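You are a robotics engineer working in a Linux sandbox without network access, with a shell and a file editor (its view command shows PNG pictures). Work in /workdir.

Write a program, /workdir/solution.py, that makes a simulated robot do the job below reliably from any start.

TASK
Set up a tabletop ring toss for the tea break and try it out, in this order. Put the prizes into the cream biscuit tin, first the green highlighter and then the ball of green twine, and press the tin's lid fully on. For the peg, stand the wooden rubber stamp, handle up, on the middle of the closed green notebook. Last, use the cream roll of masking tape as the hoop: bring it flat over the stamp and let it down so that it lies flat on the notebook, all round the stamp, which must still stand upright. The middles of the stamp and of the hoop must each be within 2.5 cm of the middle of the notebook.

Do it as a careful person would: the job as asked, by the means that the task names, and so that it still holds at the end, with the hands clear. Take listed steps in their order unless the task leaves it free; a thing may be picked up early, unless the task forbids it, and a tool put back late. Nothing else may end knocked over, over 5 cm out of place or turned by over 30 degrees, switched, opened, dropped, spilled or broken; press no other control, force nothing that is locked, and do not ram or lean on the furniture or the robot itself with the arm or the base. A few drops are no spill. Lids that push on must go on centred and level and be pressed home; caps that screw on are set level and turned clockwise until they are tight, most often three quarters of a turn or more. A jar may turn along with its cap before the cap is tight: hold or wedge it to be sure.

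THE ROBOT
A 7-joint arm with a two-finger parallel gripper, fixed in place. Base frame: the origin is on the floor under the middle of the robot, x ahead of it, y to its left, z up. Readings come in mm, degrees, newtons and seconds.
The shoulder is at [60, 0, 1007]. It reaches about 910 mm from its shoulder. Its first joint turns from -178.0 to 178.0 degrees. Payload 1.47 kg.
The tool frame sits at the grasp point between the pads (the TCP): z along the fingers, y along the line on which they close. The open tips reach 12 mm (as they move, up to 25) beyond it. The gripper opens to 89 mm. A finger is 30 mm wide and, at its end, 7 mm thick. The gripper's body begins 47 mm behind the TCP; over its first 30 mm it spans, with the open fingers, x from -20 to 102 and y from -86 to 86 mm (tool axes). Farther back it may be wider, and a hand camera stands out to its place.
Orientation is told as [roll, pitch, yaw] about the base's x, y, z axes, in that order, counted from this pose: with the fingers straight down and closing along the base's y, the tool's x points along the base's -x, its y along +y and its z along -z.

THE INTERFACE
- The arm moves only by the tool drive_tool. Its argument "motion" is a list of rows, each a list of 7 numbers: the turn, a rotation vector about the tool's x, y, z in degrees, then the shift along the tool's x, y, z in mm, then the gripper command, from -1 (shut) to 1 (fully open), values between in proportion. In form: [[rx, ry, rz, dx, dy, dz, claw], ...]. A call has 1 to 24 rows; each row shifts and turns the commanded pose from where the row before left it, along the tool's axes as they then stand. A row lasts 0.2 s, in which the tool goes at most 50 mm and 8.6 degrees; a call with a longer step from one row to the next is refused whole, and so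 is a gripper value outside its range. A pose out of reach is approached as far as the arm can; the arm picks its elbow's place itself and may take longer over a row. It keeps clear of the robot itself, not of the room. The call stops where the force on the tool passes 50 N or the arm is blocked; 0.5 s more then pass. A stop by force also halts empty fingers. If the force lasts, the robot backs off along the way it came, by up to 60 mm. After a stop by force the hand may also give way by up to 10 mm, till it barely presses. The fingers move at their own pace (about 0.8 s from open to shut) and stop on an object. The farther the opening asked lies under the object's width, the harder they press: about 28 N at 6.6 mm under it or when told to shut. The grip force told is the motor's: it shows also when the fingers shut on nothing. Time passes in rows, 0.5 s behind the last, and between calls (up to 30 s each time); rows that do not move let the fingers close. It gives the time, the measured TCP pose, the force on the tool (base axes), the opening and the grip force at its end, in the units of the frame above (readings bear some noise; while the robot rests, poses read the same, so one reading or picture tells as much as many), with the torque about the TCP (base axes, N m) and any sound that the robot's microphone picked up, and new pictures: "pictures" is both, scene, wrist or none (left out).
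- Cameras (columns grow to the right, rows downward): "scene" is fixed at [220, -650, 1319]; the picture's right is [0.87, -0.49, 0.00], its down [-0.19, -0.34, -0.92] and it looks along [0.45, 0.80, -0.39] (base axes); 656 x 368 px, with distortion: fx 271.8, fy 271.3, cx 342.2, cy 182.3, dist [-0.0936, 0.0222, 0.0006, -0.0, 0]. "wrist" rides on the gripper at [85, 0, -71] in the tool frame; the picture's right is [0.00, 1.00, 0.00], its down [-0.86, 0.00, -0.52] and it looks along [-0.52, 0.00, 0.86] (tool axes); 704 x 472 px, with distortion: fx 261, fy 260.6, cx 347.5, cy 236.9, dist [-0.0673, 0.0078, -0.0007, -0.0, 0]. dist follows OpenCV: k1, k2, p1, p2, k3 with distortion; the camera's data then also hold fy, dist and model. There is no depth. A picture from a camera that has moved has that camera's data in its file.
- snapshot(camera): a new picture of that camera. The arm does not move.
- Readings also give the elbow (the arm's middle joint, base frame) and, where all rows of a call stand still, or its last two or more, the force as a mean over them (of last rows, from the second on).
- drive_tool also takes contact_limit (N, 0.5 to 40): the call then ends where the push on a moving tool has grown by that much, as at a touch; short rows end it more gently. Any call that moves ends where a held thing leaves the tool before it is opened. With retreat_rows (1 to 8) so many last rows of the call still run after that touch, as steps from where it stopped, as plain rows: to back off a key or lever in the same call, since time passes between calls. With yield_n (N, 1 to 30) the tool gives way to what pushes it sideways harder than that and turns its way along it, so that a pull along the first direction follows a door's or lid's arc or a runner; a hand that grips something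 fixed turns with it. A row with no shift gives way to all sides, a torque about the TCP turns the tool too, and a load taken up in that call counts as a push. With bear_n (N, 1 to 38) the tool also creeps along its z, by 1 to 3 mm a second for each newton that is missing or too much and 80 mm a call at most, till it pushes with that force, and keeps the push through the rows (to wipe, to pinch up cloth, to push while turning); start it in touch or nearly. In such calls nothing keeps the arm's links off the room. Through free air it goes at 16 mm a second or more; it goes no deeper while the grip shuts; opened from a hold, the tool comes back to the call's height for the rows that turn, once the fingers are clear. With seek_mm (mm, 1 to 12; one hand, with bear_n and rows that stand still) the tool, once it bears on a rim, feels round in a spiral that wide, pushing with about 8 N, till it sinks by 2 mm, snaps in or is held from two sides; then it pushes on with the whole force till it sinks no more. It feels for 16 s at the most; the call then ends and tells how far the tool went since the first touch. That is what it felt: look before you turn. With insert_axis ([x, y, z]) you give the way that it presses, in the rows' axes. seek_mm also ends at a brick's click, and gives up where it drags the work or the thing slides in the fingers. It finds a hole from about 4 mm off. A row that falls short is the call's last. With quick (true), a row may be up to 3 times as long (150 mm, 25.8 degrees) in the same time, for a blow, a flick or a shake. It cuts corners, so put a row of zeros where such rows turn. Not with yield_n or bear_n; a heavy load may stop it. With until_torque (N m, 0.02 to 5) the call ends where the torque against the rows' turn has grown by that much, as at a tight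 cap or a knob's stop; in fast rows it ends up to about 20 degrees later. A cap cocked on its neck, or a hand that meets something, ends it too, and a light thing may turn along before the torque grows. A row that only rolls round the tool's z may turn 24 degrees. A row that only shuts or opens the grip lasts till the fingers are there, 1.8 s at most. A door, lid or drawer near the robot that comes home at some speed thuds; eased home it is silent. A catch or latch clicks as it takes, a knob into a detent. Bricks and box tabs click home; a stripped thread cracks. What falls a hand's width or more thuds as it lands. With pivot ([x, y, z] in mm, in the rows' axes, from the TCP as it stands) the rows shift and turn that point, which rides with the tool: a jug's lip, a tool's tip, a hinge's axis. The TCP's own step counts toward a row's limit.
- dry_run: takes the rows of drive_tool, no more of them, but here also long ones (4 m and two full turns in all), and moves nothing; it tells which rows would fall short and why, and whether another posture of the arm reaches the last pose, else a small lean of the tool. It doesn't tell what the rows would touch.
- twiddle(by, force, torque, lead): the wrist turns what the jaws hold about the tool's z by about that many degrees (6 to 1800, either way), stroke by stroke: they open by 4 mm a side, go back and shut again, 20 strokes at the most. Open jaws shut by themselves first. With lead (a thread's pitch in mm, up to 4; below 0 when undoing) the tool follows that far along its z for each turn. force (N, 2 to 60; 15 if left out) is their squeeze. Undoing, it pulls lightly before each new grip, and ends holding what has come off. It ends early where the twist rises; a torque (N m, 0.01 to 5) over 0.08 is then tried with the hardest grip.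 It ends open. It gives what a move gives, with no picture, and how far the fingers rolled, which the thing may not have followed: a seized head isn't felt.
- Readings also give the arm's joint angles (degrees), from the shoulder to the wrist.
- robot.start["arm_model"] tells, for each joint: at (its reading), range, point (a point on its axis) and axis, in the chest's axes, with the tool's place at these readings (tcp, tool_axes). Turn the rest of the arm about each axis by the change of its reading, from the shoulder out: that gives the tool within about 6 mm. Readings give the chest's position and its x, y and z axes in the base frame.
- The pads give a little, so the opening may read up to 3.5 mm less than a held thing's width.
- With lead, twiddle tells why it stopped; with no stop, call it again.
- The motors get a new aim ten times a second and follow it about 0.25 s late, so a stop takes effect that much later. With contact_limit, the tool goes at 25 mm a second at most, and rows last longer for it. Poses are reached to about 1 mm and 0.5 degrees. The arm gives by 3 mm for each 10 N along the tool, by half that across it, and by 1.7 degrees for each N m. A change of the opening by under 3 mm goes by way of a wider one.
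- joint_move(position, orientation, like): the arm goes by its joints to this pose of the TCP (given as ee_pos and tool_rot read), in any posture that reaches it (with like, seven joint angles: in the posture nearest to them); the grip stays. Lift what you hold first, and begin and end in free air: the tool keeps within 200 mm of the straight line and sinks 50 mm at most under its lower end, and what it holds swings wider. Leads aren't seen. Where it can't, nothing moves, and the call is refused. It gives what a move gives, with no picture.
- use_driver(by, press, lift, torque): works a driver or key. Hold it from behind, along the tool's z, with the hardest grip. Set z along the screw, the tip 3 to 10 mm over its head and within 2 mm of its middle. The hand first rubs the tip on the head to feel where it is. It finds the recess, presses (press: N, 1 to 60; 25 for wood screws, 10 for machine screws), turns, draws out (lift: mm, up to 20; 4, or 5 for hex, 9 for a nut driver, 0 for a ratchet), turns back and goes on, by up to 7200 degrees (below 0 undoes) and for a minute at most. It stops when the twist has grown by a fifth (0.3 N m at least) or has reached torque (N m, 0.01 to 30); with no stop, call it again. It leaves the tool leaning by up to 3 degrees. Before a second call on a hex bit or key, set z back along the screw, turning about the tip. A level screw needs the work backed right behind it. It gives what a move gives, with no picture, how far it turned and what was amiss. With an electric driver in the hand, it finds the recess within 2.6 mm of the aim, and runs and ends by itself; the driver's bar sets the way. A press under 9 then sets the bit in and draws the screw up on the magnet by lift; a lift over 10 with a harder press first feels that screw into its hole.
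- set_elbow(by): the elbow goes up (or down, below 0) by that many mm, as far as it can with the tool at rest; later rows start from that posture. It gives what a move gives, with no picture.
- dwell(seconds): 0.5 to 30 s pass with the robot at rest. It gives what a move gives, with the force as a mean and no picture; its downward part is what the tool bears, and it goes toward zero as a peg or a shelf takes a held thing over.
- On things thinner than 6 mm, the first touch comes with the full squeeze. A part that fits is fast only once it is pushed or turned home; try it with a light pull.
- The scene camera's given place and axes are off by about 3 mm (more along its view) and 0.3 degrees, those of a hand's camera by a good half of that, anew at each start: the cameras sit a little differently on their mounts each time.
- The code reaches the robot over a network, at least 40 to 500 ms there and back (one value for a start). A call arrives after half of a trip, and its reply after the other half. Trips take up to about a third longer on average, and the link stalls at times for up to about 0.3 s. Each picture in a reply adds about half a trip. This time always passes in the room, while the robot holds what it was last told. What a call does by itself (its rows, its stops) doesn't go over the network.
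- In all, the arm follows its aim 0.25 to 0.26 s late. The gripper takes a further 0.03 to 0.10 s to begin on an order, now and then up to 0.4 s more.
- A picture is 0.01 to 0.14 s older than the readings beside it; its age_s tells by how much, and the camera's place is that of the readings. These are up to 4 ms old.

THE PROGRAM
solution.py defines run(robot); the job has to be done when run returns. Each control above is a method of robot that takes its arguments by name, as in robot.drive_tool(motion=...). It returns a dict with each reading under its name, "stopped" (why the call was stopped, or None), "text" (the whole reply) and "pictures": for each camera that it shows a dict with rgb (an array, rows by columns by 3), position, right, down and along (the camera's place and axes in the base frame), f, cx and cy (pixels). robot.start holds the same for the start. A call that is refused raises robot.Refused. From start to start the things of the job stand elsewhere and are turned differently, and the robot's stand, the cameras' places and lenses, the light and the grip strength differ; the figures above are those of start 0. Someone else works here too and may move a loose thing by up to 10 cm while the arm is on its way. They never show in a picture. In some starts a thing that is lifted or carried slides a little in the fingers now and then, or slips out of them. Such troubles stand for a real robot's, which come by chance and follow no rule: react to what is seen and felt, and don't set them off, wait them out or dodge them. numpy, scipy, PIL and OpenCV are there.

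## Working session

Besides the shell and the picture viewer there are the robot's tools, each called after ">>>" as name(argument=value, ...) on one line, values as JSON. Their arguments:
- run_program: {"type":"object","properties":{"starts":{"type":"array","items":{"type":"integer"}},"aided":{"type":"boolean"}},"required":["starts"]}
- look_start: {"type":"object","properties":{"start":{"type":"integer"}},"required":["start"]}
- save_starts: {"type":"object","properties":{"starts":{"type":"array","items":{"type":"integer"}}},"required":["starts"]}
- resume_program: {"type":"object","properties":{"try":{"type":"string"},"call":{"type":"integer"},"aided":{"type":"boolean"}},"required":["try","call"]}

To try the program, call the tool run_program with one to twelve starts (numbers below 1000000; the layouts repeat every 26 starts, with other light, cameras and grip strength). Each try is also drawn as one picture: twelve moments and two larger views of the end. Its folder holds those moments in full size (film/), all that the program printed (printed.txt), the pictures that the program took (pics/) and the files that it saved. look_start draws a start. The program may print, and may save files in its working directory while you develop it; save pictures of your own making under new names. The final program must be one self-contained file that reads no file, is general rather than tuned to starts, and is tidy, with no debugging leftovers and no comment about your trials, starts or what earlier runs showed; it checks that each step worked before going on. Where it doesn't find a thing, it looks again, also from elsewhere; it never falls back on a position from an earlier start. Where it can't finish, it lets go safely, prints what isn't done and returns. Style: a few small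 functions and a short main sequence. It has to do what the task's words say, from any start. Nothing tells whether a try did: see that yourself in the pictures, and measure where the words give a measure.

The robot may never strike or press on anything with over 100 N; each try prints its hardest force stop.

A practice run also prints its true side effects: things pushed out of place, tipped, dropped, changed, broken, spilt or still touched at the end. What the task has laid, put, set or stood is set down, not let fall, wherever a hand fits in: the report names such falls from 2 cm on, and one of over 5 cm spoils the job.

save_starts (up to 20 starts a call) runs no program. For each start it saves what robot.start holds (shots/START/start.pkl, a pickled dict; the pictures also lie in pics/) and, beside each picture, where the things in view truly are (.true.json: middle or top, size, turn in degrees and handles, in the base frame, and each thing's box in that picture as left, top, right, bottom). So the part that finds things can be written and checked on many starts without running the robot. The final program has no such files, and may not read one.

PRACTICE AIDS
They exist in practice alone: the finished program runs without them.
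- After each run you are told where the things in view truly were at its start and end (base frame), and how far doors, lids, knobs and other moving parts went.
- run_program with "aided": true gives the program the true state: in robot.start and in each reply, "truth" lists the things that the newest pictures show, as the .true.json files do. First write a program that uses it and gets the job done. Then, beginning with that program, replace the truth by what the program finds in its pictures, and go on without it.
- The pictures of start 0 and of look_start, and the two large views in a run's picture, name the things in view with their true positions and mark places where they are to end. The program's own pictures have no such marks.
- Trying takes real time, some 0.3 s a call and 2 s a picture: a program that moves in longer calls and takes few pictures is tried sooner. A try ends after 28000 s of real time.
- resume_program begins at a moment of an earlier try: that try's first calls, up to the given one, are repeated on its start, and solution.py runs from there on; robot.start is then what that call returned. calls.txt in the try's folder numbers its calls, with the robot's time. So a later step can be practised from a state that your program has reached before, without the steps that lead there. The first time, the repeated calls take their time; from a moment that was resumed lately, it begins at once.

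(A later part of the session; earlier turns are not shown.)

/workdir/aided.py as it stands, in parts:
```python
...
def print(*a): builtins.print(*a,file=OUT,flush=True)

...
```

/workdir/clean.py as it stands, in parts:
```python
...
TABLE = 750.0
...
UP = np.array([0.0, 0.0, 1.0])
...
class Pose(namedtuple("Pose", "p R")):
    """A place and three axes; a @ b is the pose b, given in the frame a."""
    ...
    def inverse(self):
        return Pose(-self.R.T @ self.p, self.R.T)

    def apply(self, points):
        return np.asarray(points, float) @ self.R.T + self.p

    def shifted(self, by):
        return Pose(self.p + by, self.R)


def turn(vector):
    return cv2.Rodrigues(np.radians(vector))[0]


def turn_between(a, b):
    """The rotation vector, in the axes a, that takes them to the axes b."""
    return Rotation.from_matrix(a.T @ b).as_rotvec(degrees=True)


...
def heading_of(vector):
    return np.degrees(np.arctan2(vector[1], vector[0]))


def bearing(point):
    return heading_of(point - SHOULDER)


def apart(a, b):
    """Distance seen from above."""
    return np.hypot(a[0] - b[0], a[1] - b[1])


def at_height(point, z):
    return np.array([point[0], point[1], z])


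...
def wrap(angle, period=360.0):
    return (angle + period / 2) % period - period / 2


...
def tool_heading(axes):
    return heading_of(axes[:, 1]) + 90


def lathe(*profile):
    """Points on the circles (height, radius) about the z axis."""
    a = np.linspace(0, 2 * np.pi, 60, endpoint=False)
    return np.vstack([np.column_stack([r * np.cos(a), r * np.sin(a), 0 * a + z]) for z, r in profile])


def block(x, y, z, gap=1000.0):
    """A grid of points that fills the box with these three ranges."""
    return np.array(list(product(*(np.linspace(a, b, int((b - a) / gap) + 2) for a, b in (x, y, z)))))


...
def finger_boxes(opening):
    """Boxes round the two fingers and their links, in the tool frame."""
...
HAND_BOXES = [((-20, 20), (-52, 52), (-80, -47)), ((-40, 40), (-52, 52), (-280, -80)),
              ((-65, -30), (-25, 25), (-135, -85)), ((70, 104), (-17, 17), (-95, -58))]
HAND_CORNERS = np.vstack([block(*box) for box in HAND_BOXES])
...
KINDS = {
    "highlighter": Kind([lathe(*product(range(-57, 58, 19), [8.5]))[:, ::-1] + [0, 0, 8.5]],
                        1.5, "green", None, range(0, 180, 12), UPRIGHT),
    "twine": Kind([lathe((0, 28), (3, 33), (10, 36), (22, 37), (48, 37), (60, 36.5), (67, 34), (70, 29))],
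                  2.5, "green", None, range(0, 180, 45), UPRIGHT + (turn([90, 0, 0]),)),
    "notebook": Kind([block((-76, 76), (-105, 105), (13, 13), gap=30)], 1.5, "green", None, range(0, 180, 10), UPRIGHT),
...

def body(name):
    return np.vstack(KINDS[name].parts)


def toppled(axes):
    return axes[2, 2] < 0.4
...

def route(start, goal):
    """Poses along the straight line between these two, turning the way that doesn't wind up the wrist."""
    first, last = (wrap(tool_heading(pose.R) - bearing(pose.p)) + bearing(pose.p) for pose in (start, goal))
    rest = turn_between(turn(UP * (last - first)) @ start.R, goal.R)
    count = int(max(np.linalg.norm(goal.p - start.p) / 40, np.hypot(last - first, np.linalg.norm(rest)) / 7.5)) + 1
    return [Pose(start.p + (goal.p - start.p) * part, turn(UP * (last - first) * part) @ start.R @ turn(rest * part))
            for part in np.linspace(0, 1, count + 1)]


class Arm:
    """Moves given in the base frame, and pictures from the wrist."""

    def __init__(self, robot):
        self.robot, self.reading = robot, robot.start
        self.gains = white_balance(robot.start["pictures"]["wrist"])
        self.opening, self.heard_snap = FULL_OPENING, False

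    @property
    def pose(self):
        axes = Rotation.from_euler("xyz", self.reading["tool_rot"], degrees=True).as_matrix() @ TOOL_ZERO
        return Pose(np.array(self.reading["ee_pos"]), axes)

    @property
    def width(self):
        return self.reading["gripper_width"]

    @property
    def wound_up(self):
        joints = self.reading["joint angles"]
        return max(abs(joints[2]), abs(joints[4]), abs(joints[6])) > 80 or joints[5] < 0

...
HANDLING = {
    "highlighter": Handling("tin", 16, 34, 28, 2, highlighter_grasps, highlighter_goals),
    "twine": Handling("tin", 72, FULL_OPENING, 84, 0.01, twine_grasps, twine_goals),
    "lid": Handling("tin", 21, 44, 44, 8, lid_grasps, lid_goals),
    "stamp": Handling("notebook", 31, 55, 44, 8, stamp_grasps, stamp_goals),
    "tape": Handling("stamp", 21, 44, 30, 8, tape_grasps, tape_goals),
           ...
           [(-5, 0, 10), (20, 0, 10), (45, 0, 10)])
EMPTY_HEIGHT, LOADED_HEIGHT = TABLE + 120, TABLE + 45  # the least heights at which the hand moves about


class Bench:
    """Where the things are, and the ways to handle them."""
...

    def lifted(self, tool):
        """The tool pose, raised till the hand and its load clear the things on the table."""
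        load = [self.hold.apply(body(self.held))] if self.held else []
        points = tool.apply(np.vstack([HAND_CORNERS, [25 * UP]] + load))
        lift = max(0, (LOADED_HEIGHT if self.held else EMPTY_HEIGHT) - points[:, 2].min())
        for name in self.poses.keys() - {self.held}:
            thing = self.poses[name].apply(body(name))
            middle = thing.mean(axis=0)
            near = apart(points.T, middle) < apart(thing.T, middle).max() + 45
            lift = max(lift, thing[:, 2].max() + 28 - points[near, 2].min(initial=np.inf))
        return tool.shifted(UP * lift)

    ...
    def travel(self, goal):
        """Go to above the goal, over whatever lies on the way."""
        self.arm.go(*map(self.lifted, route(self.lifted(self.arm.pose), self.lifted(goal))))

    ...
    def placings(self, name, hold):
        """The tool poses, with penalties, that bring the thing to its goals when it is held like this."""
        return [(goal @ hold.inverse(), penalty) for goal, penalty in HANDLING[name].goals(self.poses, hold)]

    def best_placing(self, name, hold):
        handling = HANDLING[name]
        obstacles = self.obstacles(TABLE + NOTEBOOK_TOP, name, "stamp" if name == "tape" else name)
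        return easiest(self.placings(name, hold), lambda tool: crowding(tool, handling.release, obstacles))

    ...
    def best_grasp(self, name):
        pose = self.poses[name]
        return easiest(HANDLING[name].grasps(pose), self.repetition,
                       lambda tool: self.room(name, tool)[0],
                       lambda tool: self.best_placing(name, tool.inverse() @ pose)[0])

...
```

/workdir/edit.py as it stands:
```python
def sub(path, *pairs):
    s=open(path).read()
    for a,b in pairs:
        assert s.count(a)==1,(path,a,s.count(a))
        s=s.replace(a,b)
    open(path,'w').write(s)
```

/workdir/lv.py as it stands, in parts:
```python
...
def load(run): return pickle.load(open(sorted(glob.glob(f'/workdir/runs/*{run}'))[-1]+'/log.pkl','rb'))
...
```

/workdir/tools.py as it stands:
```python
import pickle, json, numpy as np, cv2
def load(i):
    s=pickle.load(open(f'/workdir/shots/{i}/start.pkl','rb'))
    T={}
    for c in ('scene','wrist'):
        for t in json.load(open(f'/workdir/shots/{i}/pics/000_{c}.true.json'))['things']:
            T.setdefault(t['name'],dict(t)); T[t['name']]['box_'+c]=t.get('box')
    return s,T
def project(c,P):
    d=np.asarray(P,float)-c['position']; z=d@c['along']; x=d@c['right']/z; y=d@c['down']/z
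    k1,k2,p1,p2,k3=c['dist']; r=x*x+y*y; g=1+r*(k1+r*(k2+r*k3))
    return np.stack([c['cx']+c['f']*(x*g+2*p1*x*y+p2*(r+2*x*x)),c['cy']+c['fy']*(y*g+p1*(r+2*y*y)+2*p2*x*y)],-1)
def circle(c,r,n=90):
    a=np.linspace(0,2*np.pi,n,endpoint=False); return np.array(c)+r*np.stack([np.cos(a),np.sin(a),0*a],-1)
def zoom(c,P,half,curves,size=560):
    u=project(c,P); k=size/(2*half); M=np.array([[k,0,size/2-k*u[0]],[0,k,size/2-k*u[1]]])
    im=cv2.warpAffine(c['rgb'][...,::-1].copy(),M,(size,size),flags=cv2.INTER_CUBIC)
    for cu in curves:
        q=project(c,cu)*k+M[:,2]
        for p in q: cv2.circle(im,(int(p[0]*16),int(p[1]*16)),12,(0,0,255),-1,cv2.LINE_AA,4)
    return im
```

View /workdir/runs/037_start2103/film.png

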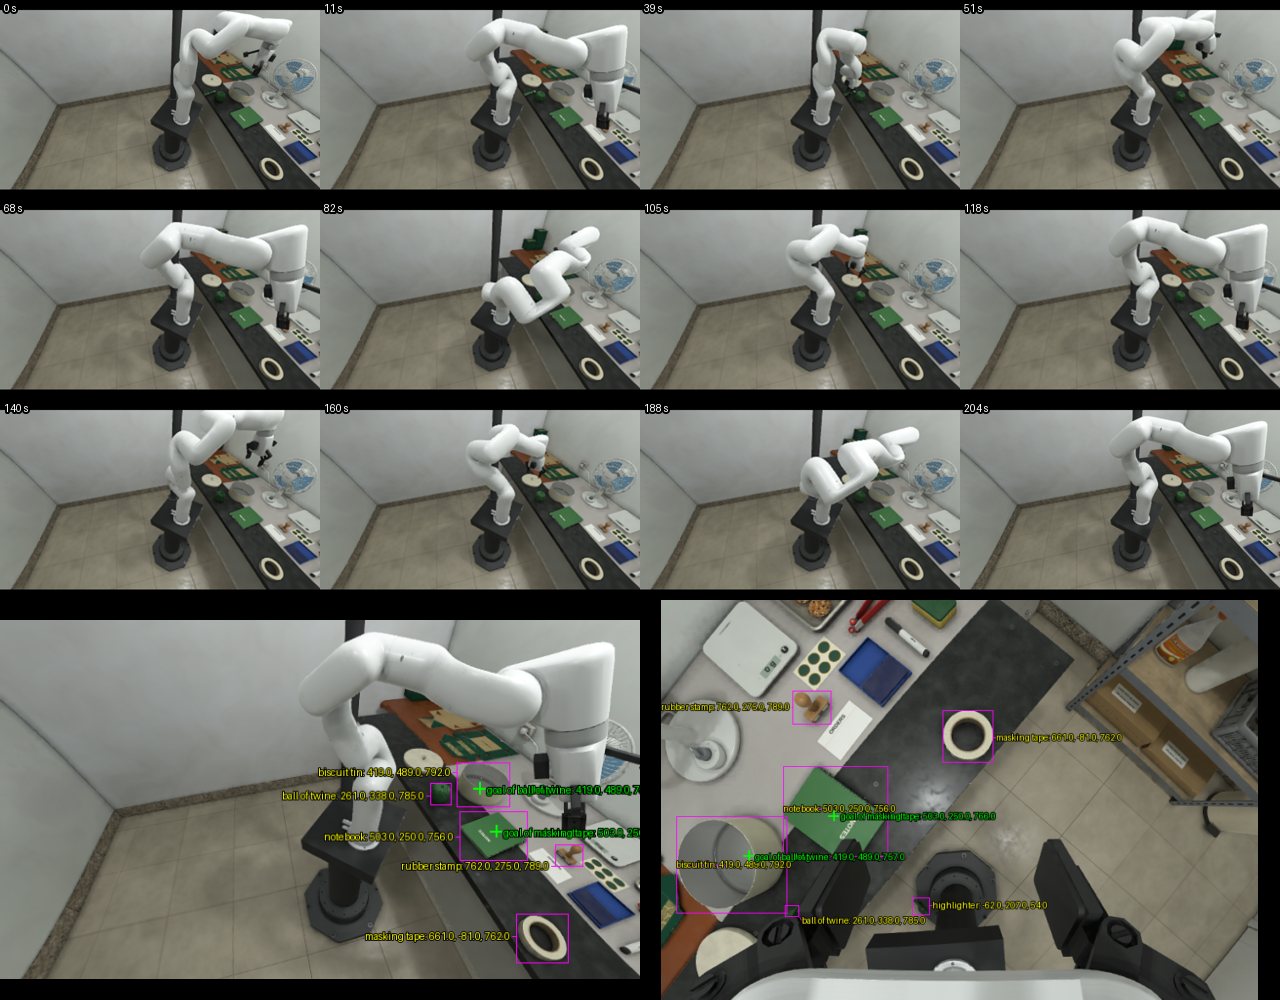

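```bash
cd /workdir && for s in 2093 2099; do echo == $s; grep -n joint_move runs/037_start$s/calls.txt; awk '$4=="snapshot"{n++} $4=="joint_move"{print "joint_move at call",$1,"after",n,"snapshots"}' runs/037_start$s/calls.txt; done; ls shots | tr '\n' ' '; python3 -c "print(2103%26, 2093%26, 2099%26)"
```

```text
== 2093
1:1 3.6 s joint_move
105:105 216.1 s joint_move
117:117 240.4 s joint_move
joint_move at call 1 after  snapshots
joint_move at call 105 after 35 snapshots
joint_move at call 117 after 38 snapshots
== 2099
1:1 3.1 s joint_move
111:111 189.3 s joint_move
124:124 208.9 s joint_move
joint_move at call 1 after  snapshots
joint_move at call 111 after 34 snapshots
joint_move at call 124 after 37 snapshots
0 1 10 11 12 13 14 15 16 17 18 19 2 20 21 22 23 24 25 26 27 28 29 3 30 31 32 33 34 35 36 37 38 39 4 5 6 7 8 9 23 13 19
```

```bash
cd /workdir && python3 - <<'E'
import cv2,numpy as np,glob
ps=sorted(glob.glob('runs/037_start2103/pics/*wrist.png'))[4:10]
t=[cv2.resize(cv2.imread(p),(422,283),interpolation=cv2.INTER_AREA) for p in ps]
cv2.imwrite('v/s2103.png',np.vstack([np.hstack(t[:3]),np.hstack(t[3:])]))
E
```

```text
(no output)
```

View /workdir/v/s2103.png

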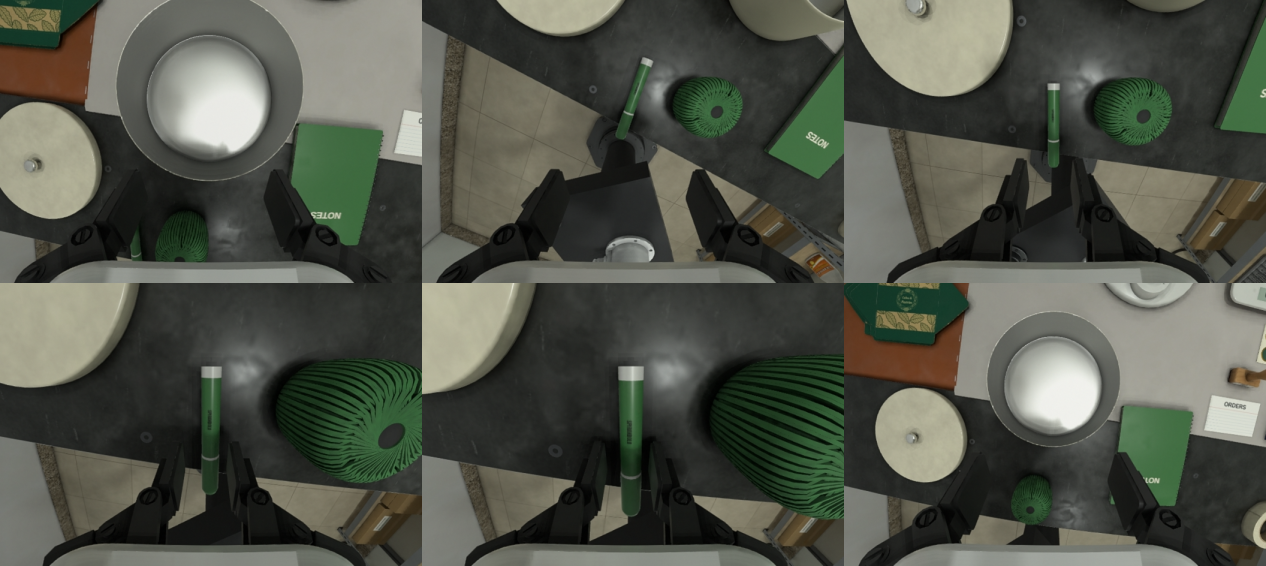

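```bash
cd /workdir && ls runs | wc -l; grep -l "left the tool\|slipped" runs/*/printed.txt | wc -l; for f in $(grep -l "left the tool\|slipped" runs/*/printed.txt); do echo "$(basename $(dirname $f)): $(grep -h -B1 'left the tool\|slipped' $f | cut -c1-70 | tr '\n' '|' | cut -c1-170)"; done | tail -40; cat build.sh; cat plantest.py | head -50
```

```text
146
30
011_start9: Trying again: stopped in row 1: the held thing left the tool; the comm|Trying again: stopped in row 9: the held thing left the tool; the comm|Trying again: stopped in row
012_start9: up 176.3 [738.1, 16.6, 837.2] [-0.6, -0.1, 0.3] [0.02, 0.02, -0.02] 21|up 177.5 [737.4, 16.1, 846.1] [0.0, 0.3, -0.1] [-0.01, 0.01, 0.03] 0.2|
014_start10: Trying again: the twine is no longer where it was|Trying again: stopped in row 5: the held thing left the tool; the comm|Trying again: stopped in row 11: the held thing l
014_start8: Trying again: stopped in row 1: the held thing left the tool; the comm|
015_start28: Trying again: the stamp slipped out of the fingers|
015_start41: Trying again: stopped in row 1: the held thing left the tool; the comm|
015_start42: Trying again: stopped in row 7: the held thing left the tool; the comm|
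015_start44: Trying again: stopped in row 5: the held thing left the tool; the comm|Trying again: stopped in row 1: the held thing left the tool; the comm|
017_start16: DROP stamp touch_down 2 of 24|Trying again: stopped in row 2: the held thing left the tool; the comm|
018_start13: DROP lid touch_down 0 of 24|Trying again: the lid slipped out of the fingers|
018_start16: DROP lid come_down 1 of 3|Trying again: the lid slipped out of the fingers|Trying again: the lid slipped out of the fingers|
018_start20: DROP lid come_down 1 of 3|Trying again: the lid slipped out of the fingers|
018_start24: DROP lid come_down 1 of 3|Trying again: the lid slipped out of the fingers|
018_start9: DROP lid touch_down 13 of 24|Trying again: the lid slipped out of the fingers|
019_start12: Trying again: dropped for the test|Trying again: stopped in row 7: the held thing left the tool; the comm|
019_start17: Trying again: the stamp slipped out of the fingers|--|Trying again: dropped for the test|Trying again: stopped in row 2: the held thing left the tool; the comm|
019_start19: Trying again: stopped in row 5: the held thing left the tool; the comm|DROP tape come_down 9 of 13|Trying again: the tape slipped out of the fingers|
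020_start21: Trying again: dropped for the test|Trying again: stopped in row 5: the held thing left the tool; the comm|
020_start25: Trying again: dropped for the test|Trying again: stopped in row 1: the held thing left the tool; the comm|
020_start8: Trying again: dropped for the test|Trying again: stopped in row 2: the held thing left the tool; the comm|
025_start54: Mishap: stopped in row 1: the held thing left the tool; the commanded |
025_start60: Mishap: the twine is no longer where it was|Mishap: stopped in row 4: the held thing left the tool; the commanded |
026_start63: Mishap: stopped in row 2: the held thing left the tool; the commanded |
026_start64: Mishap: stopped in row 4: the held thing left the tool; the commanded |Mishap: stopped in row 1: the held thing left the tool; the commanded |
026_start66: Mishap: stopped in row 10: the held thing left the tool; the commanded|
027_start72: Mishap: stopped in row 2: the held thing left the tool; the commanded |
036_start1056: Mishap: stopped in row 2: the held thing left the tool; the commanded |
037_start2093: Mishap: stopped in row 10: the held thing left the tool; the commanded|
037_start2099: Mishap: stopped in row 1: the held thing left the tool; the commanded |
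037_start2103: Mishap: stopped in row 1: the held thing left the tool; the commanded |
#!/bin/bash
# build.sh [final | 'python config for the drop test']
cd /workdir; cat src/[a-f]_*.py > clean.py
if [ "$1" = final ]; then cp clean.py solution.py
elif [ -n "$1" ]; then (cat clean.py src/z_debug.py; echo "SEED, POWER, PHASES = 0, 1, [0.2, 0.45, 0.25, 0.1]"; echo "$1"; cat src/z_drop.py) > solution.py
else cat clean.py src/z_debug.py > solution.py; fi
python3 -c "import ast;ast.parse(open('solution.py').read())"; wc -l clean.py
import time,tools
exec(open('clean.py').read())
N={'highlighter':'highlighter','ball of twine':'twine','biscuit tin':'tin','lid':'lid','rubber stamp':'stamp','notebook':'notebook','masking tape':'tape'}
for i in range(26):
    s,T=tools.load(i); b=Bench.__new__(Bench); b.tried=[]; b.poses={N[n]:Pose(at_height(t['centre'],TABLE),turn(UP*t['yaw'])) for n,t in T.items() if n in N}
    b.poses.setdefault('lid',Pose(np.array([400.,-900,750]),np.eye(3)))
    if len(b.poses)<7: print(i,'missing',set(KINDS)-set(b.poses)); continue
    out=f'{i:2}'; t0=time.time()
    for n,h in HANDLING.items():
        c,k=b.best_grasp(n); g=h.grasps(b.poses[n])[k][0]; hold=g.inverse()@b.poses[n]; c2,k2=b.best_placing(n,hold); p=b.placings(n,hold)[k2][0]
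        b.poses[n]=p@hold; out+=f" | {n[:4]} {c:3.0f}/{c2:3.0f} l{np.degrees(np.arcsin(g.R[2,0])):3.0f} h{wrap(tool_heading(g.R)-bearing(g.p)):4.0f},{wrap(tool_heading(p.R)-bearing(p.p)):4.0f}"
    print(out,f'{time.time()-t0:.1f}s')
```

```bash
cd /workdir && cat src/z_debug.py; cat src/z_drop.py; cat edit.py; ls shots/23 shots/23/pics; python3 - <<'E'
import json,glob
for f in glob.glob('shots/23/pics/*scene*.true.json')+glob.glob('shots/23/*scene*.true.json'):
    print(json.dumps(json.load(open(f)))[:1500])
E
```

```text
# ---- development logging
import pickle as _pickle, time as _time, traceback as _tb, inspect as _inspect
_OUT, _LOG = open("out.txt", "w"), []
def _say(*a): print(*a, file=_OUT, flush=True)
_KNOWN = ('time_s','ee_pos','tool_rot','wrist_force','ft_torque','gripper_width','finger_force','joint angles','elbow','chest position','chest axes',"joints allow a turn about the tool's z of",'truth')
def _where(): return ">".join(f.function for f in _inspect.stack(0)[2:7][::-1] if f.function not in ("<genexpr>", "wrapped", "follow", "<lambda>", "persist", "run", "_drive", "_view"))
_drive0, _view0, _fit0, _run0 = Arm.drive, Arm.view, fit, run
def _drive(self, rows, **kw):
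    ok = _drive0(self, rows, **kw); st = self.reading
    extra = [l[:170] for l in st['text'].split('\n') if l.split(':')[0] not in _KNOWN and 'mean force' not in l and 'changed by as much' not in l]
    _say(f"  t{st['time_s']} {_where()} n{len(rows)} p{st['ee_pos']} F{st['wrist_force']} w{st['gripper_width']} f{st['finger_force']} q{np.round(st['joint angles']).astype(int).tolist()} e{st['elbow'][2]:.0f}", 'STOP' if st['stopped'] else '', extra or '')
    return ok
def _view(self):
    v = _view0(self); _say(f"  VIEW {len(_LOG)} {_where()}")
    _LOG.append((_where(), dict(ee_pos=self.reading['ee_pos'], tool_rot=self.reading['tool_rot'], gripper_width=self.width, gains=self.gains,
                 pictures={'wrist': {k: x for k, x in v.lens.items() if k != 'rgb'}}, png=cv2.imencode('.png', v.lens['rgb'])[1].tobytes(), fits=[])))
    return v
def _note(caller, kind, start, s):
    n = [n for n in KINDS if KINDS[n] is kind][0]; _LOG[-1][1]['fits'].append((n, s.pose.p, s.pose.R, s.score, s.share))
    _say(f"      {caller} {n} score {s.score:.2f} share {s.share:.2f} at {s.pose.p.round(1)} moved {(s.pose.p - start.p).round(1)} turned {np.linalg.norm(turn_between(start.R, s.pose.R)):.1f} tilt {tilt(s.pose):.1f}")
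_lying0, _held0 = fit_lying, fit_held
def fit_lying(view, kind, start):
    s = _lying0(view, kind, start)
    if _inspect.currentframe().f_back.f_code.co_name == "refit": _note("refit", kind, start, s)
    return s
def fit_held(view, kind, tool, hold, swing):
    s = _held0(view, kind, tool, hold, swing); _note("held", kind, tool @ hold, s); return s
Arm.drive, Arm.view = _drive, _view
_listen0 = Arm.listen
def _listen(self, reply):
    if _inspect.currentframe().f_back.f_code.co_name == "view" and "heard" in reply["text"]: _say("  IN SNAPSHOT", re.findall("heard:.*", reply["text"]))
    return _listen0(self, reply)
Arm.listen = _listen
def _trace(name, show):
    f = getattr(Bench, name)
    def wrapped(self, *a):
        t = _time.process_time(); r = f(self, *a); _say(f"    {name}", show(self, a, r), f"cpu {_time.process_time() - t:.1f}"); return r
    setattr(Bench, name, wrapped)
_trace("search", lambda s, a, r: f"{a[1]} {r} " + (f"{s.poses[a[1]].p.round(1)} tilt {tilt(s.poses[a[1]]):.0f}" if r else ""))
_trace("best_grasp", lambda s, a, r: f"{a[0]} cost {r[0]:.1f} choice {r[1]}")
_trace("touch_down", lambda s, a, r: f"{s.held} {r:.1f}")
_init0 = Mishap.__init__
def _init(self, *a): _init0(self, *a); _say("MISHAP", *a)
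Mishap.__init__ = _init
def run(robot):
    try: _run0(robot)
    except BaseException: _say(_tb.format_exc()); raise
    finally: _pickle.dump(_LOG, open("log.pkl", "wb"))


# ---- practice only: let things fall on purpose, to exercise the recovery
_NAMES = {'highlighter':'highlighter','twine':'ball of twine','tin':'biscuit tin','lid':'lid','stamp':'rubber stamp','notebook':'notebook','tape':'masking tape'}
class _S: bench = None; plan = None; rng = None; left = {}
_rise0, _drive1, _binit0, _view1 = Bench.rise, Arm.drive, Bench.__init__, Arm.view
def _binit(self, robot):
    _binit0(self, robot); _S.bench = self; _S.left = dict(DROPS)
    _S.rng = np.random.default_rng(SEED + int(robot.start["pictures"]["wrist"]["rgb"][::7, ::7].sum()))
    snap0 = robot.snapshot
    def snap(**kw):
        r = snap0(**kw); _S.truth = r.get("truth"); return r
    robot.snapshot = snap
def _rise(self):
    if self.held and _inspect.currentframe().f_back.f_code.co_name == "pick" and _S.left.get(self.held, 0) > 0:
        _S.plan = (_S.rng.choice(["rise", "travel", "come_down", "touch_down"], p=PHASES), _S.rng.random() ** POWER * 0.999)
    _rise0(self)
def _dropdrive(self, rows, **kw):
    b = _S.bench
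    names = [f.function for f in _inspect.stack(0)[1:8]]
    phase = "touch_down" if "touch_down" in names else next((p for p in ("rise", "travel", "come_down") if p in names), None)
    if not (b and b.held and _S.plan and phase == _S.plan[0] and (len(rows) > 1 or phase == "rise") and "put_back" not in names):
        return _drive1(self, rows, **kw)
    k = int(_S.plan[1] * min(len(rows), 14 if phase == "touch_down" else 99)); _S.plan = None; _S.left[b.held] -= 1
    claw = min(1, 2 * (self.width + 16) / FULL_OPENING - 1)
    motion = [[*map(float, r), -1] for r in rows[:k]] + [[*map(float, r), claw] for r in rows[k:k + 2]]
    self.reading = self.robot.drive_tool(motion=motion)
    _say("DROP", b.held, phase, k, "of", len(rows), self.reading["ee_pos"]); print("DROP", b.held, phase, k, "of", len(rows))
    self.reading = self.robot.drive_tool(motion=[[0, 0, 0, 0, 0, 0, -1]])
    if self.width > 5: self.reading = self.robot.drive_tool(motion=[[0, 0, 0, 0, 0, 0, -1]])
    self.reading["stopped"] = "dropped for the test"
    return False
def _tview(self):
    v = _view1(self); b = _S.bench; T = getattr(_S, "truth", None) or []
    T = T["things"] if isinstance(T, dict) else T
    _LOG[-1][1]["truth"] = T
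    for t in T:
        if b and any(t["name"] == _NAMES[n] for n in b.fallen): _say("      TRUE", t["name"], t["centre"], "yaw", t["yaw"], "tilt", t["tilt"])
    return v
Bench.__init__, Bench.rise, Arm.drive, Arm.view = _binit, _rise, _dropdrive, _tview
STEPS = {k: v for i, (k, v) in enumerate(STEPS.items()) if i in ONLY}
def sub(path, *pairs):
    s=open(path).read()
    for a,b in pairs:
        assert s.count(a)==1,(path,a,s.count(a))
        s=s.replace(a,b)
    open(path,'w').write(s)
shots/23:
pics
start.pkl

shots/23/pics:
000_scene.json
000_scene.png
000_scene.true.json
000_wrist.json
000_wrist.png
000_wrist.true.json
{"time_s": 0.0, "things": [{"name": "highlighter", "centre": [170.0, 366.0, 758.0], "size": [122.0, 17.0, 17.0], "yaw": -126.0, "tilt": 0, "foot_top_z": [750.0, 767.0], "box": [392, 199, 405, 241]}, {"name": "biscuit tin", "centre": [419.0, 489.0, 792.0], "size": [196.0, 196.0, 85.0], "yaw": -150.0, "tilt": 0, "foot_top_z": [750.0, 835.0], "box": [289, 252, 374, 340]}, {"name": "ball of twine", "centre": [261.0, 338.0, 785.0], "size": [73.0, 73.0, 70.0], "yaw": -41.0, "tilt": 0, "foot_top_z": [750.0, 820.0], "box": [353, 204, 381, 233]}, {"name": "rubber stamp", "centre": [762.0, 275.0, 789.0], "size": [62.0, 32.0, 78.0], "yaw": -45.0, "tilt": 0, "foot_top_z": [750.0, 828.0], "handles": [[762.0, 275.0, 811.0]], "box": [173, 251, 203, 271]}, {"name": "notebook", "centre": [503.0, 250.0, 756.0], "size": [155.0, 210.0, 13.0], "yaw": 140.0, "tilt": 0, "foot_top_z": [750.0, 763.0], "box": [238, 183, 315, 266]}, {"name": "masking tape", "centre": [661.0, -81.0, 762.0], "size": [112.0, 112.0, 25.0], "yaw": -165.0, "tilt": 0, "foot_top_z": [750.0, 775.0], "box": [188, 130, 224, 163]}]}
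```

```bash
cd /workdir && for s in 015_start28 015_start41 015_start42 015_start44 014_start8 014_start10 025_start54 025_start60 026_start63 026_start64 026_start66 027_start72; do echo "== $s: $(tail -1 runs/$s/printed.txt | cut -c1-110)"; grep -h -B3 "MISHAP.*\(left the tool\|slipped\)" runs/$s/out.txt | grep -v "^ *\(held\|refit\|VIEW\)" | sed -e 's/ F\[.*\] w/ w/' -e 's/ f[0-9.]* q.*e[0-9]* / /' | cut -c1-130; done
```

```text
== 015_start28: Not done: stand the stamp on the notebook; lay the tape round the stamp
  t151.1 touch_down>come_down n24 p[462.0, 186.5, 852.5] w0.0 measured one']
    touch_down stamp 19.8 cpu 0.0
  t152.4 bring>travel>go n4 p[461.4, 185.9, 930.0] w0.0  
MISHAP the stamp slipped out of the fingers
== 015_start41: Not done: put the highlighter into the tin; put the twine into the tin; press the lid on; stand the stamp on t
  t35.4 move>pick>grip n1 p[193.0, 423.5, 780.2] w16.9  
  t37.0 pick>rise>go n5 p[194.0, 421.8, 900.4] w6.1  
  t38.0 pick>rise>go n1 p[193.2, 423.6, 899.7] w0.0 measured one']
MISHAP stopped in row 1: the held thing left the tool; the commanded pose is now the measured one
== 015_start42: Not done: press the lid on; stand the stamp on the notebook; lay the tape round the stamp
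  t103.8 close_tin>pick>grip n1 p[543.6, 304.5, 797.9] w21.2  
  t105.5 pick>rise>go n5 p[543.1, 305.3, 904.5] w21.2  
  t107.7 bring>travel>go n7 p[669.2, 77.8, 902.9] w0.1 measured one']
MISHAP stopped in row 7: the held thing left the tool; the commanded pose is now the measured one
== 015_start44: The ring toss is set up and tried out.
  t38.6 move>pick>grip n1 p[413.6, 438.2, 777.7] w15.6  
  t40.6 pick>rise>go n5 p[413.1, 439.3, 897.5] w0.2 measured one']
MISHAP stopped in row 5: the held thing left the tool; the commanded pose is now the measured one
--
  t162.3 move>pick>grip n1 p[735.4, -16.0, 819.0] w30.5  
  t163.9 pick>rise>go n5 p[735.1, -15.4, 928.6] w0.0  
  t164.7 bring>travel>go n11 p[735.4, -15.2, 928.8] w0.0 measured one']
MISHAP stopped in row 1: the held thing left the tool; the commanded pose is now the measured one
== 014_start8: The ring toss is set up and tried out.
  t120.2 close_tin>pick>grip n1 p[134.5, 563.7, 798.5] w21.3  
  t122.0 pick>rise>go n5 p[134.8, 563.8, 904.0] w0.0  
  t123.0 bring>travel>go n9 p[134.9, 563.8, 904.1] w0.0 measured one']
MISHAP stopped in row 1: the held thing left the tool; the commanded pose is now the measured one
== 014_start10: The ring toss is set up and tried out.
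  t93.4 move>pick>grip n1 p[228.2, 328.7, 793.7] w72.3  
  t95.5 pick>rise>go n5 p[229.5, 328.2, 913.3] w0.0 measured one']
MISHAP stopped in row 5: the held thing left the tool; the commanded pose is now the measured one
--
  t211.2 ring_stamp>move>pick>grip n1 p[746.7, -138.5, 782.0] w22.1  
  t213.0 pick>rise>go n5 p[746.5, -138.6, 888.2] w22.1  
  t216.9 bring>travel>go n11 p[448.5, 151.9, 890.8] w0.0 measured one']
MISHAP stopped in row 11: the held thing left the tool; the commanded pose is now the measured one
--
  t233.3 ring_stamp>move>pick>grip n1 p[583.3, 29.1, 783.4] w21.9  
  t234.9 pick>rise>go n5 p[582.7, 27.2, 889.3] w0.0  
  t235.7 pick>rise>go n1 p[583.0, 27.6, 889.2] w0.0 measured one']
MISHAP stopped in row 1: the held thing left the tool; the commanded pose is now the measured one
== 025_start54: The ring toss is set up and tried out.
  t148.3 pick>rise>go n2 p[135.9, 569.4, 841.7] w21.3  
  t152.0 bring>travel>go n14 p[414.0, 478.2, 911.0] w21.3  
  t153.1 bring>travel>go n1 p[414.1, 477.2, 910.3] w0.0 measured one']
MISHAP stopped in row 1: the held thing left the tool; the commanded pose is now the measured one
== 025_start60: The ring toss is set up and tried out.
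  t108.7 stow_twine>move>pick>grip n1 p[235.4, 441.6, 793.8] w71.8  
  t110.8 pick>rise>go n4 p[236.2, 440.6, 886.9] w0.1 measured one']
MISHAP stopped in row 4: the held thing left the tool; the commanded pose is now the measured one
== 026_start63: The ring toss is set up and tried out.
  t50.1 stow_highlighter>move>pick>grip n1 p[470.9, 23.9, 779.7] w16.9  
  t51.1 pick>rise>go n2 p[470.1, 24.1, 823.8] w16.9  
  t52.3 bring>travel>go n9 p[471.8, 24.2, 827.3] w0.1 measured one']
MISHAP stopped in row 2: the held thing left the tool; the commanded pose is now the measured one
== 026_start64: The ring toss is set up and tried out.
  t96.8 stow_twine>move>pick>grip n1 p[343.5, 316.8, 791.8] w72.4  
  t98.3 pick>rise>go n2 p[344.3, 317.3, 838.3] w59.5  
  t99.9 bring>travel>go n9 p[354.9, 332.1, 872.2] w0.2 measured one']
MISHAP stopped in row 4: the held thing left the tool; the commanded pose is now the measured one
--
  t170.4 close_tin>pick>grip n1 p[131.6, 569.1, 798.0] w21.2  
  t171.8 pick>rise>go n2 p[131.8, 569.0, 843.0] w19.5  
  t172.9 bring>travel>go n15 p[131.8, 569.1, 842.6] w0.0 measured one']
MISHAP stopped in row 1: the held thing left the tool; the commanded pose is now the measured one
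== 026_start66: The ring toss is set up and tried out.
  t242.2 ring_stamp>move>pick>grip n1 p[746.6, -154.4, 782.8] w21.6  
  t243.6 pick>rise>go n2 p[745.0, -155.1, 813.8] w21.6  
  t246.4 bring>travel>go n12 p[606.5, 85.1, 863.4] w0.3 measured one']
MISHAP stopped in row 10: the held thing left the tool; the commanded pose is now the measured one
== 027_start72: The ring toss is set up and tried out.
  t41.5 stow_highlighter>move>pick>grip n1 p[330.0, 375.0, 779.4] w17.1  
  t42.5 pick>rise>go n2 p[329.4, 374.4, 824.2] w7.8  
  t43.6 bring>travel>go n10 p[331.0, 375.2, 825.3] w0.0 measured one']
MISHAP stopped in row 2: the held thing left the tool; the commanded pose is now the measured one
```

```bash
cd /workdir && cat > /tmp/carry.py <<'E'
import sys; sys.path.insert(0,'/workdir')
import tools, pickle, os
exec(open('/workdir/clean.py').read())
N={'highlighter':'highlighter','ball of twine':'twine','biscuit tin':'tin','lid':'lid','rubber stamp':'stamp','notebook':'notebook','masking tape':'tape'}
if not os.path.exists('/tmp/plans.pkl'):
    plans=[]
    for i in range(26):
        s,T=tools.load(i); b=Bench.__new__(Bench); b.tried=[]; b.poses={N[n]:Pose(at_height(t['centre'],TABLE),turn(UP*t['yaw'])) for n,t in T.items() if n in N}
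        b.poses.setdefault('lid',Pose(np.array([400.,-900,750]),np.eye(3)))
        if len(b.poses)<7: print(i,'missing',set(KINDS)-set(b.poses)); continue
        for n,h in HANDLING.items():
            c,k=b.best_grasp(n); g=h.grasps(b.poses[n])[k][0]; hold=g.inverse()@b.poses[n]; c2,k2=b.best_placing(n,hold); p=b.placings(n,hold)[k2][0]
            plans.append((i,n,{a:tuple(x) for a,x in b.poses.items()},tuple(g),tuple(hold),tuple(p))); b.poses[n]=p@hold
    pickle.dump(plans,open('/tmp/plans.pkl','wb'))
plans=[(i,n,{a:Pose(*x) for a,x in P.items()},Pose(*g),Pose(*h),Pose(*p)) for i,n,P,g,h,p in pickle.load(open('/tmp/plans.pkl','rb'))]
def lifted(P,n,hold,tool,margin):
    points=tool.apply(np.vstack([HAND_CORNERS,[25*UP],hold.apply(body(n))])); lift=max(0,LOADED_HEIGHT-points[:,2].min())
    for name in P.keys()-{n}:
        thing=P[name].apply(body(name)); middle=thing.mean(0); near=apart(points.T,middle)<apart(thing.T,middle).max()+margin
        lift=max(lift,thing[:,2].max()+28-points[near,2].min(initial=np.inf))
    return tool.shifted(UP*lift)
def route2(start,goal,step):
    first,last=(wrap(tool_heading(p.R)-bearing(p.p))+bearing(p.p) for p in (start,goal)); rest=turn_between(turn(UP*(last-first))@start.R,goal.R)
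    count=int(max(np.linalg.norm(goal.p-start.p)/step,np.hypot(last-first,np.linalg.norm(rest))/7.5))+1
    return [Pose(start.p+(goal.p-start.p)*t,turn(UP*(last-first)*t)@start.R@turn(rest*t)) for t in np.linspace(0,1,count+1)]
if __name__=='__main__':
  for which in ('highlighter','twine'):
    print(which)
    for i,n,P,g,hold,p in plans:
        if n!=which: continue
        out=f'{i:2} '
        for margin,step in ((45,40),(30,20),(22,15)):
            L=lambda t:lifted(P,n,hold,t,margin); path=[L(t) for t in route2(L(g),L(p),step)]
            d=[apart(t.p,g.p) for t in path]; h=[t.apply(hold.apply(body(n)))[:,2].min()-TABLE for t in path]
            out+=' | '+' '.join(f'{x:3.0f}' for x in np.interp([0,20,40,60,90],d,h))
        print(out, f' way {apart(g.p,p.p):.0f} dir {wrap(heading_of(p.p-g.p)-bearing(g.p)):.0f}')
E
python3 /tmp/carry.py
```

```text
highlighter
 0  |  45  50  69 113 113 |  45  50  69 113 113 |  45  50  55  75 113  way 266 dir -31
 1  |  45  50  55  59 105 |  45  50  55  59  67 |  45  50  55  59  67  way 284 dir -54
 2  |  98  99 101 108 113 |  98  99 100 102 113 |  97  98  99 101 113  way 256 dir -55
 3  |  45 108 113 113 113 |  45  60 113 113 113 |  45  52 105 113 113  way 194 dir -27
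 4  |  45  53 113 113 113 |  45  53  71 109 113 |  45  53  60  83 113  way 177 dir -64
 5  |  45  52  87 113 113 |  45  52  65 113 113 |  45  52  58  82 113  way 205 dir -22
 6  |  45  54 113 113 113 |  45  51  71 111 113 |  45  51  58  76 113  way 211 dir 23
 7  |  45  84 113 113 113 |  45  54 113 113 113 |  45  52 105 113 113  way 209 dir -53
 8  |  45  75  98  98  99 |  45  50  61  98  98 |  45  50  60  96  98  way 267 dir -25
 9  |  45  51  74 113 113 |  45  51  56  76 113 |  45  51  56  77 113  way 237 dir -64
10  |  45  75  98  98  98 |  45  50  55  60  67 |  45  50  55  60  67  way 278 dir 1
11  |  98  99 100 102 106 |  45  97  98  98  98 |  45  51  93  98  98  way 236 dir 6
12  |  98  99 108 113 113 |  45  51  66 113 113 |  45  51  57  79 113  way 221 dir -32
13  |  45  51  57  62 103 |  45  51  57  62  71 |  45  51  57  62  71  way 235 dir -54
14  |  98  99 101 108 113 |  45  50  55  70 113 |  45  50  55  60 112  way 263 dir -20
15  |  45  50  56  65 113 |  45  50  56  61 111 |  45  50  56  61  85  way 254 dir -48
16  |  45  67 113 113 113 |  45  52  86 113 113 |  45  52 103 113 113  way 205 dir -34
17  | 113 113 113 113 113 |  45 113 113 113 113 |  45 110 113 113 113  way 187 dir -34
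18  |  95  98 113 113 113 |  45  95 100 112 113 |  45  77  89  67 113  way 185 dir -73
19  |  45  50  56  61 112 |  45  50  56  61  70 |  45  50  56  61  69  way 251 dir -35
20  |  45  50  72  98 101 |  45  50  56  73  98 |  45  50  56  61  98  way 252 dir -79
21  |  98  99 101 102 106 |  45  97  98  87  71 |  45  51  57  62  71  way 236 dir -47
22  |  45  50  61  93 113 |  45  50  66 110 113 |  45  50  56  73 113  way 254 dir -86
23  |  90  96  98 101 113 |  45  51  98  98 108 |  45  50  85  98  98  way 271 dir -52
24  |  45  55 113 113 113 |  45  55 113 113 113 |  45  52  58 113 113  way 207 dir -43
25  | 113 113 113 113 113 | 113 113 113 113 113 | 112 113 113 113 113  way 156 dir -51
twine
 0  |  45  98 112 113 113 |  45  60 106 113 113 |  45  53  62 113 113  way 172 dir 27
 1  |  45  49  53  58  64 |  45  49  53  58  64 |  45  49  53  58  64  way 322 dir 3
 2  |  45  85 113 113 113 |  45  55 113 113 113 |  45  52 107 113 113  way 207 dir -16
 3  |  45  51  66 100 113 |  45  51  67 111 113 |  45  51  57  78 113  way 235 dir 14
 4  |  45  50  54  59  84 |  45  50  54  59  66 |  45  50  54  59  66  way 297 dir -27
 5  |  45  84 111 112 113 |  45  51  68 113 113 |  45  51  57 111 113  way 234 dir 36
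 6  |  45  86 113 113 113 |  45  51  69 113 113 |  45  51  57 111 113  way 232 dir -10
 7  |  45  56 111 113 113 |  45  51  67 113 113 |  45  51  57 106 113  way 236 dir 12
 8  |  45  83 113 113 113 |  45  58 113 113 113 |  45  70 113 113 113  way 215 dir 4
 9  |  45  49  54  58  64 |  45  49  54  58  64 |  45  49  54  58  64  way 318 dir -2
10  |  45  50  55  59  89 |  45  50  55  59  66 |  45  50  55  59  66  way 286 dir -38
11  |  45  71  94 106 113 |  45  51  61 110 113 |  45  51  56  80 113  way 247 dir -42
12  |  45  83 110 112 113 |  45  51  65 113 113 |  45  51  56 111 113  way 240 dir 9
13  |  45  49  53  57  63 |  45  49  53  57  63 |  45  49  53  57  63  way 346 dir -1
14  |  45  49  54  58  81 |  45  49  54  58  65 |  45  49  54  58  65  way 302 dir 14
15  |  45  50  63  96 112 |  45  50  55  60 109 |  45  50  55  60 105  way 275 dir 11
16  |  45  82 113 113 113 |  45  57 113 113 113 |  45  51 108 113 113  way 219 dir 29
17  |  45  50  62  94 113 |  45  50  59 104 113 |  45  50  56  76 113  way 251 dir 15
18  |  45  50  54  59  84 |  45  50  54  59  66 |  45  50  54  59  66  way 297 dir -47
19  |  45  86 113 113 113 |  45  51  70 113 113 |  45  51  57 111 113  way 232 dir 6
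20  |  45 101 112 113 113 |  45  53 110 113 113 |  45  51  83 113 113  way 229 dir -50
21  |  45  50  58  88 113 |  45  50  55  67 112 |  45  50  55  60 111  way 267 dir -2
22  |  45  85 113 113 113 |  45  57 113 113 113 |  45  70 113 113 113  way 201 dir -15
23  |  45  50  62  95 113 |  45  50  60 105 113 |  45  50  56  78 113  way 247 dir -12
24  |  45  50  55  60 107 |  45  50  55  60 103 |  45  50  55  60  83  way 281 dir 7
25  |  45  83 113 113 113 |  45  94 113 113 113 |  45  75 113 113 113  way 215 dir 21
```

```bash
cd /workdir && cp solution.py /tmp/final_v037.py && cp -r src /tmp/src_v037 && grep -ln "def route\|def lifted" src/*.py && python3 - <<'E'
from edit import sub
import glob
arm=[f for f in glob.glob('src/[a-f]_*.py') if 'def route' in open(f).read()][0]
ben=[f for f in glob.glob('src/[a-f]_*.py') if 'def lifted' in open(f).read()][0]
sub(arm,("def route(start, goal):","def route(start, goal, step):"),
 ("    count = int(max(np.linalg.norm(goal.p - start.p) / 40, np.hypot(last - first, np.linalg.norm(rest)) / 7.5)) + 1",
  "    count = int(max(np.linalg.norm(goal.p - start.p) / step, np.hypot(last - first, np.linalg.norm(rest)) / 7.5)) + 1"))
sub(ben,("EMPTY_HEIGHT, LOADED_HEIGHT = TABLE + 120, TABLE + 45  # the least heights at which the hand moves about\n",
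 "\n# How the hand moves about: its least height, the berth that it gives to things, and its way in one row.\n"
 "# A load is carried low and slowly, so that it hasn't far to fall.\n"
 "Gait = namedtuple(\"Gait\", \"height berth step\")\n"
 "EMPTY, LOADED = Gait(TABLE + 120, 45, 40), Gait(TABLE + 45, 30, 20)\n"),
 ("    def lifted(self, tool):\n","    @property\n    def gait(self):\n        return LOADED if self.held else EMPTY\n\n    def lifted(self, tool):\n"),
 ("(LOADED_HEIGHT if self.held else EMPTY_HEIGHT) - points","self.gait.height - points"),
 ("apart(thing.T, middle).max() + 45","apart(thing.T, middle).max() + self.gait.berth"),
 ("route(self.lifted(self.arm.pose), self.lifted(goal))","route(self.lifted(self.arm.pose), self.lifted(goal), self.gait.step)"))
E
cat src/[a-f]_*.py > clean.py; diff clean.py /tmp/final_v037.py; awk 'length>120' clean.py; grep -n "EMPTY_HEIGHT\|LOADED_HEIGHT" src/*.py
cat > /tmp/clear.py <<'E'
import sys,pickle; sys.path.insert(0,'/workdir')
from scipy.spatial import cKDTree
exec(open('/workdir/clean.py').read())
plans=[(i,n,{a:Pose(*x) for a,x in P.items()},Pose(*g),Pose(*h),Pose(*p)) for i,n,P,g,h,p in pickle.load(open('/tmp/plans.pkl','rb'))]
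def dense(name):
    if name=='tin': return lathe(*[(z,98) for z in range(0,86,5)])
    if name=='lid': return np.vstack([lathe((0,100),(14,100),(15,80),(15,60),(15,40),(25,11),(36,11))])
    if name=='tape': return lathe((0,56),(12,56),(25,56),(0,40),(25,40))
    return body(name)
res={}
for gait in (Gait(TABLE+45,45,40),LOADED):
    LOADED=gait
    for i,n,P,g,hold,p in plans:
        b=Bench.__new__(Bench); b.poses=P; b.held=n; b.hold=hold
        path=[b.lifted(t) for t in route(b.lifted(g),b.lifted(p),gait.step)]; path=[b.lifted(g)]*2+path
        rows=[path[0]]
        for a,c in zip(path,path[1:]):
            k=int(max(np.linalg.norm(c.p-a.p)/45,np.linalg.norm(turn_between(a.R,c.R))/8))+1
            rows+=[Pose(a.p+(c.p-a.p)*t,a.R@turn(turn_between(a.R,c.R)*t)) for t in np.linspace(0,1,8*k+1)[1:]]
        ps=np.array([r.p for r in rows]); sm=ps.copy()
        for j in range(1,len(ps)): sm[j]=sm[j-1]+(ps[j]-sm[j-1])*0.12      # 0.2 s lag
        pts=np.vstack([block(*bx,gap=12) for bx in finger_boxes(HANDLING[n].width)+HAND_BOXES]+[hold.apply(dense(n))])
        tree=cKDTree(np.vstack([P[o].apply(dense(o)) for o in P if o!=n and o!='notebook']))
        res.setdefault((gait.berth,n),[]).append(min(tree.query(Pose(q,r.R).apply(pts),distance_upper_bound=60)[0].min() for q,r in zip(sm[::2],rows[::2])))
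for k,v in res.items(): print(k,np.round(sorted(v)[:6],1))
E
python3 /tmp/clear.py
```

```text
src/c_arm.py
src/e_bench.py
444c444
< def route(start, goal, step):
---
> def route(start, goal):
448c448
<     count = int(max(np.linalg.norm(goal.p - start.p) / step, np.hypot(last - first, np.linalg.norm(rest)) / 7.5)) + 1
---
>     count = int(max(np.linalg.norm(goal.p - start.p) / 40, np.hypot(last - first, np.linalg.norm(rest)) / 7.5)) + 1
689,693c689
< 
< # How the hand moves about: its least height, the berth that it gives to things, and its way in one row.
< # A load is carried low and slowly, so that it hasn't far to fall.
< Gait = namedtuple("Gait", "height berth step")
< EMPTY, LOADED = Gait(TABLE + 120, 45, 40), Gait(TABLE + 45, 30, 20)
---
> EMPTY_HEIGHT, LOADED_HEIGHT = TABLE + 120, TABLE + 45  # the least heights at which the hand moves about
709,712d704
<     @property
<     def gait(self):
<         return LOADED if self.held else EMPTY
< 
717c709
<         lift = max(0, self.gait.height - points[:, 2].min())
---
>         lift = max(0, (LOADED_HEIGHT if self.held else EMPTY_HEIGHT) - points[:, 2].min())
721c713
<             near = apart(points.T, middle) < apart(thing.T, middle).max() + self.gait.berth
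---
>             near = apart(points.T, middle) < apart(thing.T, middle).max() + 45
730c722
<         self.arm.go(*map(self.lifted, route(self.lifted(self.arm.pose), self.lifted(goal), self.gait.step)))
---
>         self.arm.go(*map(self.lifted, route(self.lifted(self.arm.pose), self.lifted(goal))))
(45, 'highlighter') [19.5 19.9 23.5 25.7 25.8 25.9]
(45, 'twine') [20.8 20.8 21.4 21.9 22.  22. ]
(45, 'lid') [18.9 22.7 22.9 23.4 24.2 24.8]
(45, 'stamp') [27.5 30.5 47.2 48.4 49.2 50.2]
(45, 'tape') [3.5 5.6 6.  6.8 6.8 7.1]
(30, 'highlighter') [20.6 21.7 22.4 24.8 25.  25.6]
(30, 'twine') [24.1 24.2 24.4 24.8 25.  25.2]
(30, 'lid') [19.5 20.1 23.  23.  24.1 25.6]
(30, 'stamp') [28.8 30.6 38.  39.2 47.2 50.2]
(30, 'tape') [3.2 3.3 3.4 3.5 3.6 3.8]
```

```bash
cd /workdir && python3 - <<'E'
from edit import sub
import glob
f=[f for f in glob.glob('src/[a-f]_*.py') if 'def body' in open(f).read()][0]
sub(f,("def body(name):\n    return np.vstack(KINDS[name].parts)\n",
"def body(name):\n    \"\"\"Points that bound the thing: those of its parts, and those below them on its foot.\"\"\"\n    points = np.vstack(KINDS[name].parts)\n    return np.vstack([points, points * [1, 1, 0]])\n"))
E
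cat src/[a-f]_*.py > clean.py; grep -n "body(" clean.py; cp /tmp/plans.pkl /tmp/plans_old.pkl; rm /tmp/plans.pkl
sed -i 's/LOADED_HEIGHT/LOADED.height/' /tmp/carry.py; python3 /tmp/carry.py > /dev/null; python3 /tmp/clear.py | tail -5; python3 - <<'E'
import pickle,numpy as np
a,b=(pickle.load(open(f,'rb')) for f in ('/tmp/plans_old.pkl','/tmp/plans.pkl'))
print(len(a),len(b),'changed plans:',[(x[0],x[1]) for x,y in zip(a,b) if not(np.allclose(x[3][0],y[3][0]) and np.allclose(x[5][0],y[5][0]))])
E
```

```text
150:def body(name):
717:        load = [self.hold.apply(body(self.held))] if self.held else []
721:            thing = self.poses[name].apply(body(name))
812:        points = np.vstack([pose.apply(body(name)) for name, pose in self.poses.items() if name not in ignored])
826:        obstacles = self.obstacles(self.poses[name].apply(body(name))[:, 2].min(), name)
(30, 'highlighter') [20.2 21.2 21.5 22.4 24.9 25. ]
(30, 'twine') [19.3 19.6 20.5 21.4 21.9 22.3]
(30, 'lid') [19.5 20.1 23.  23.  24.1 25.6]
(30, 'stamp') [27.5 29.8 37.7 39.  48.1 51. ]
(30, 'tape') [27.2 27.6 27.6 27.6 27.7 27.7]
130 130 changed plans: []
```

```bash
cd /workdir && ./build.sh final && md5sum solution.py && awk 'length>120' solution.py | wc -l
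```

```text
1063 clean.py
60ed5c1e85116150faf0e64ccc16df8c  solution.py
0
```

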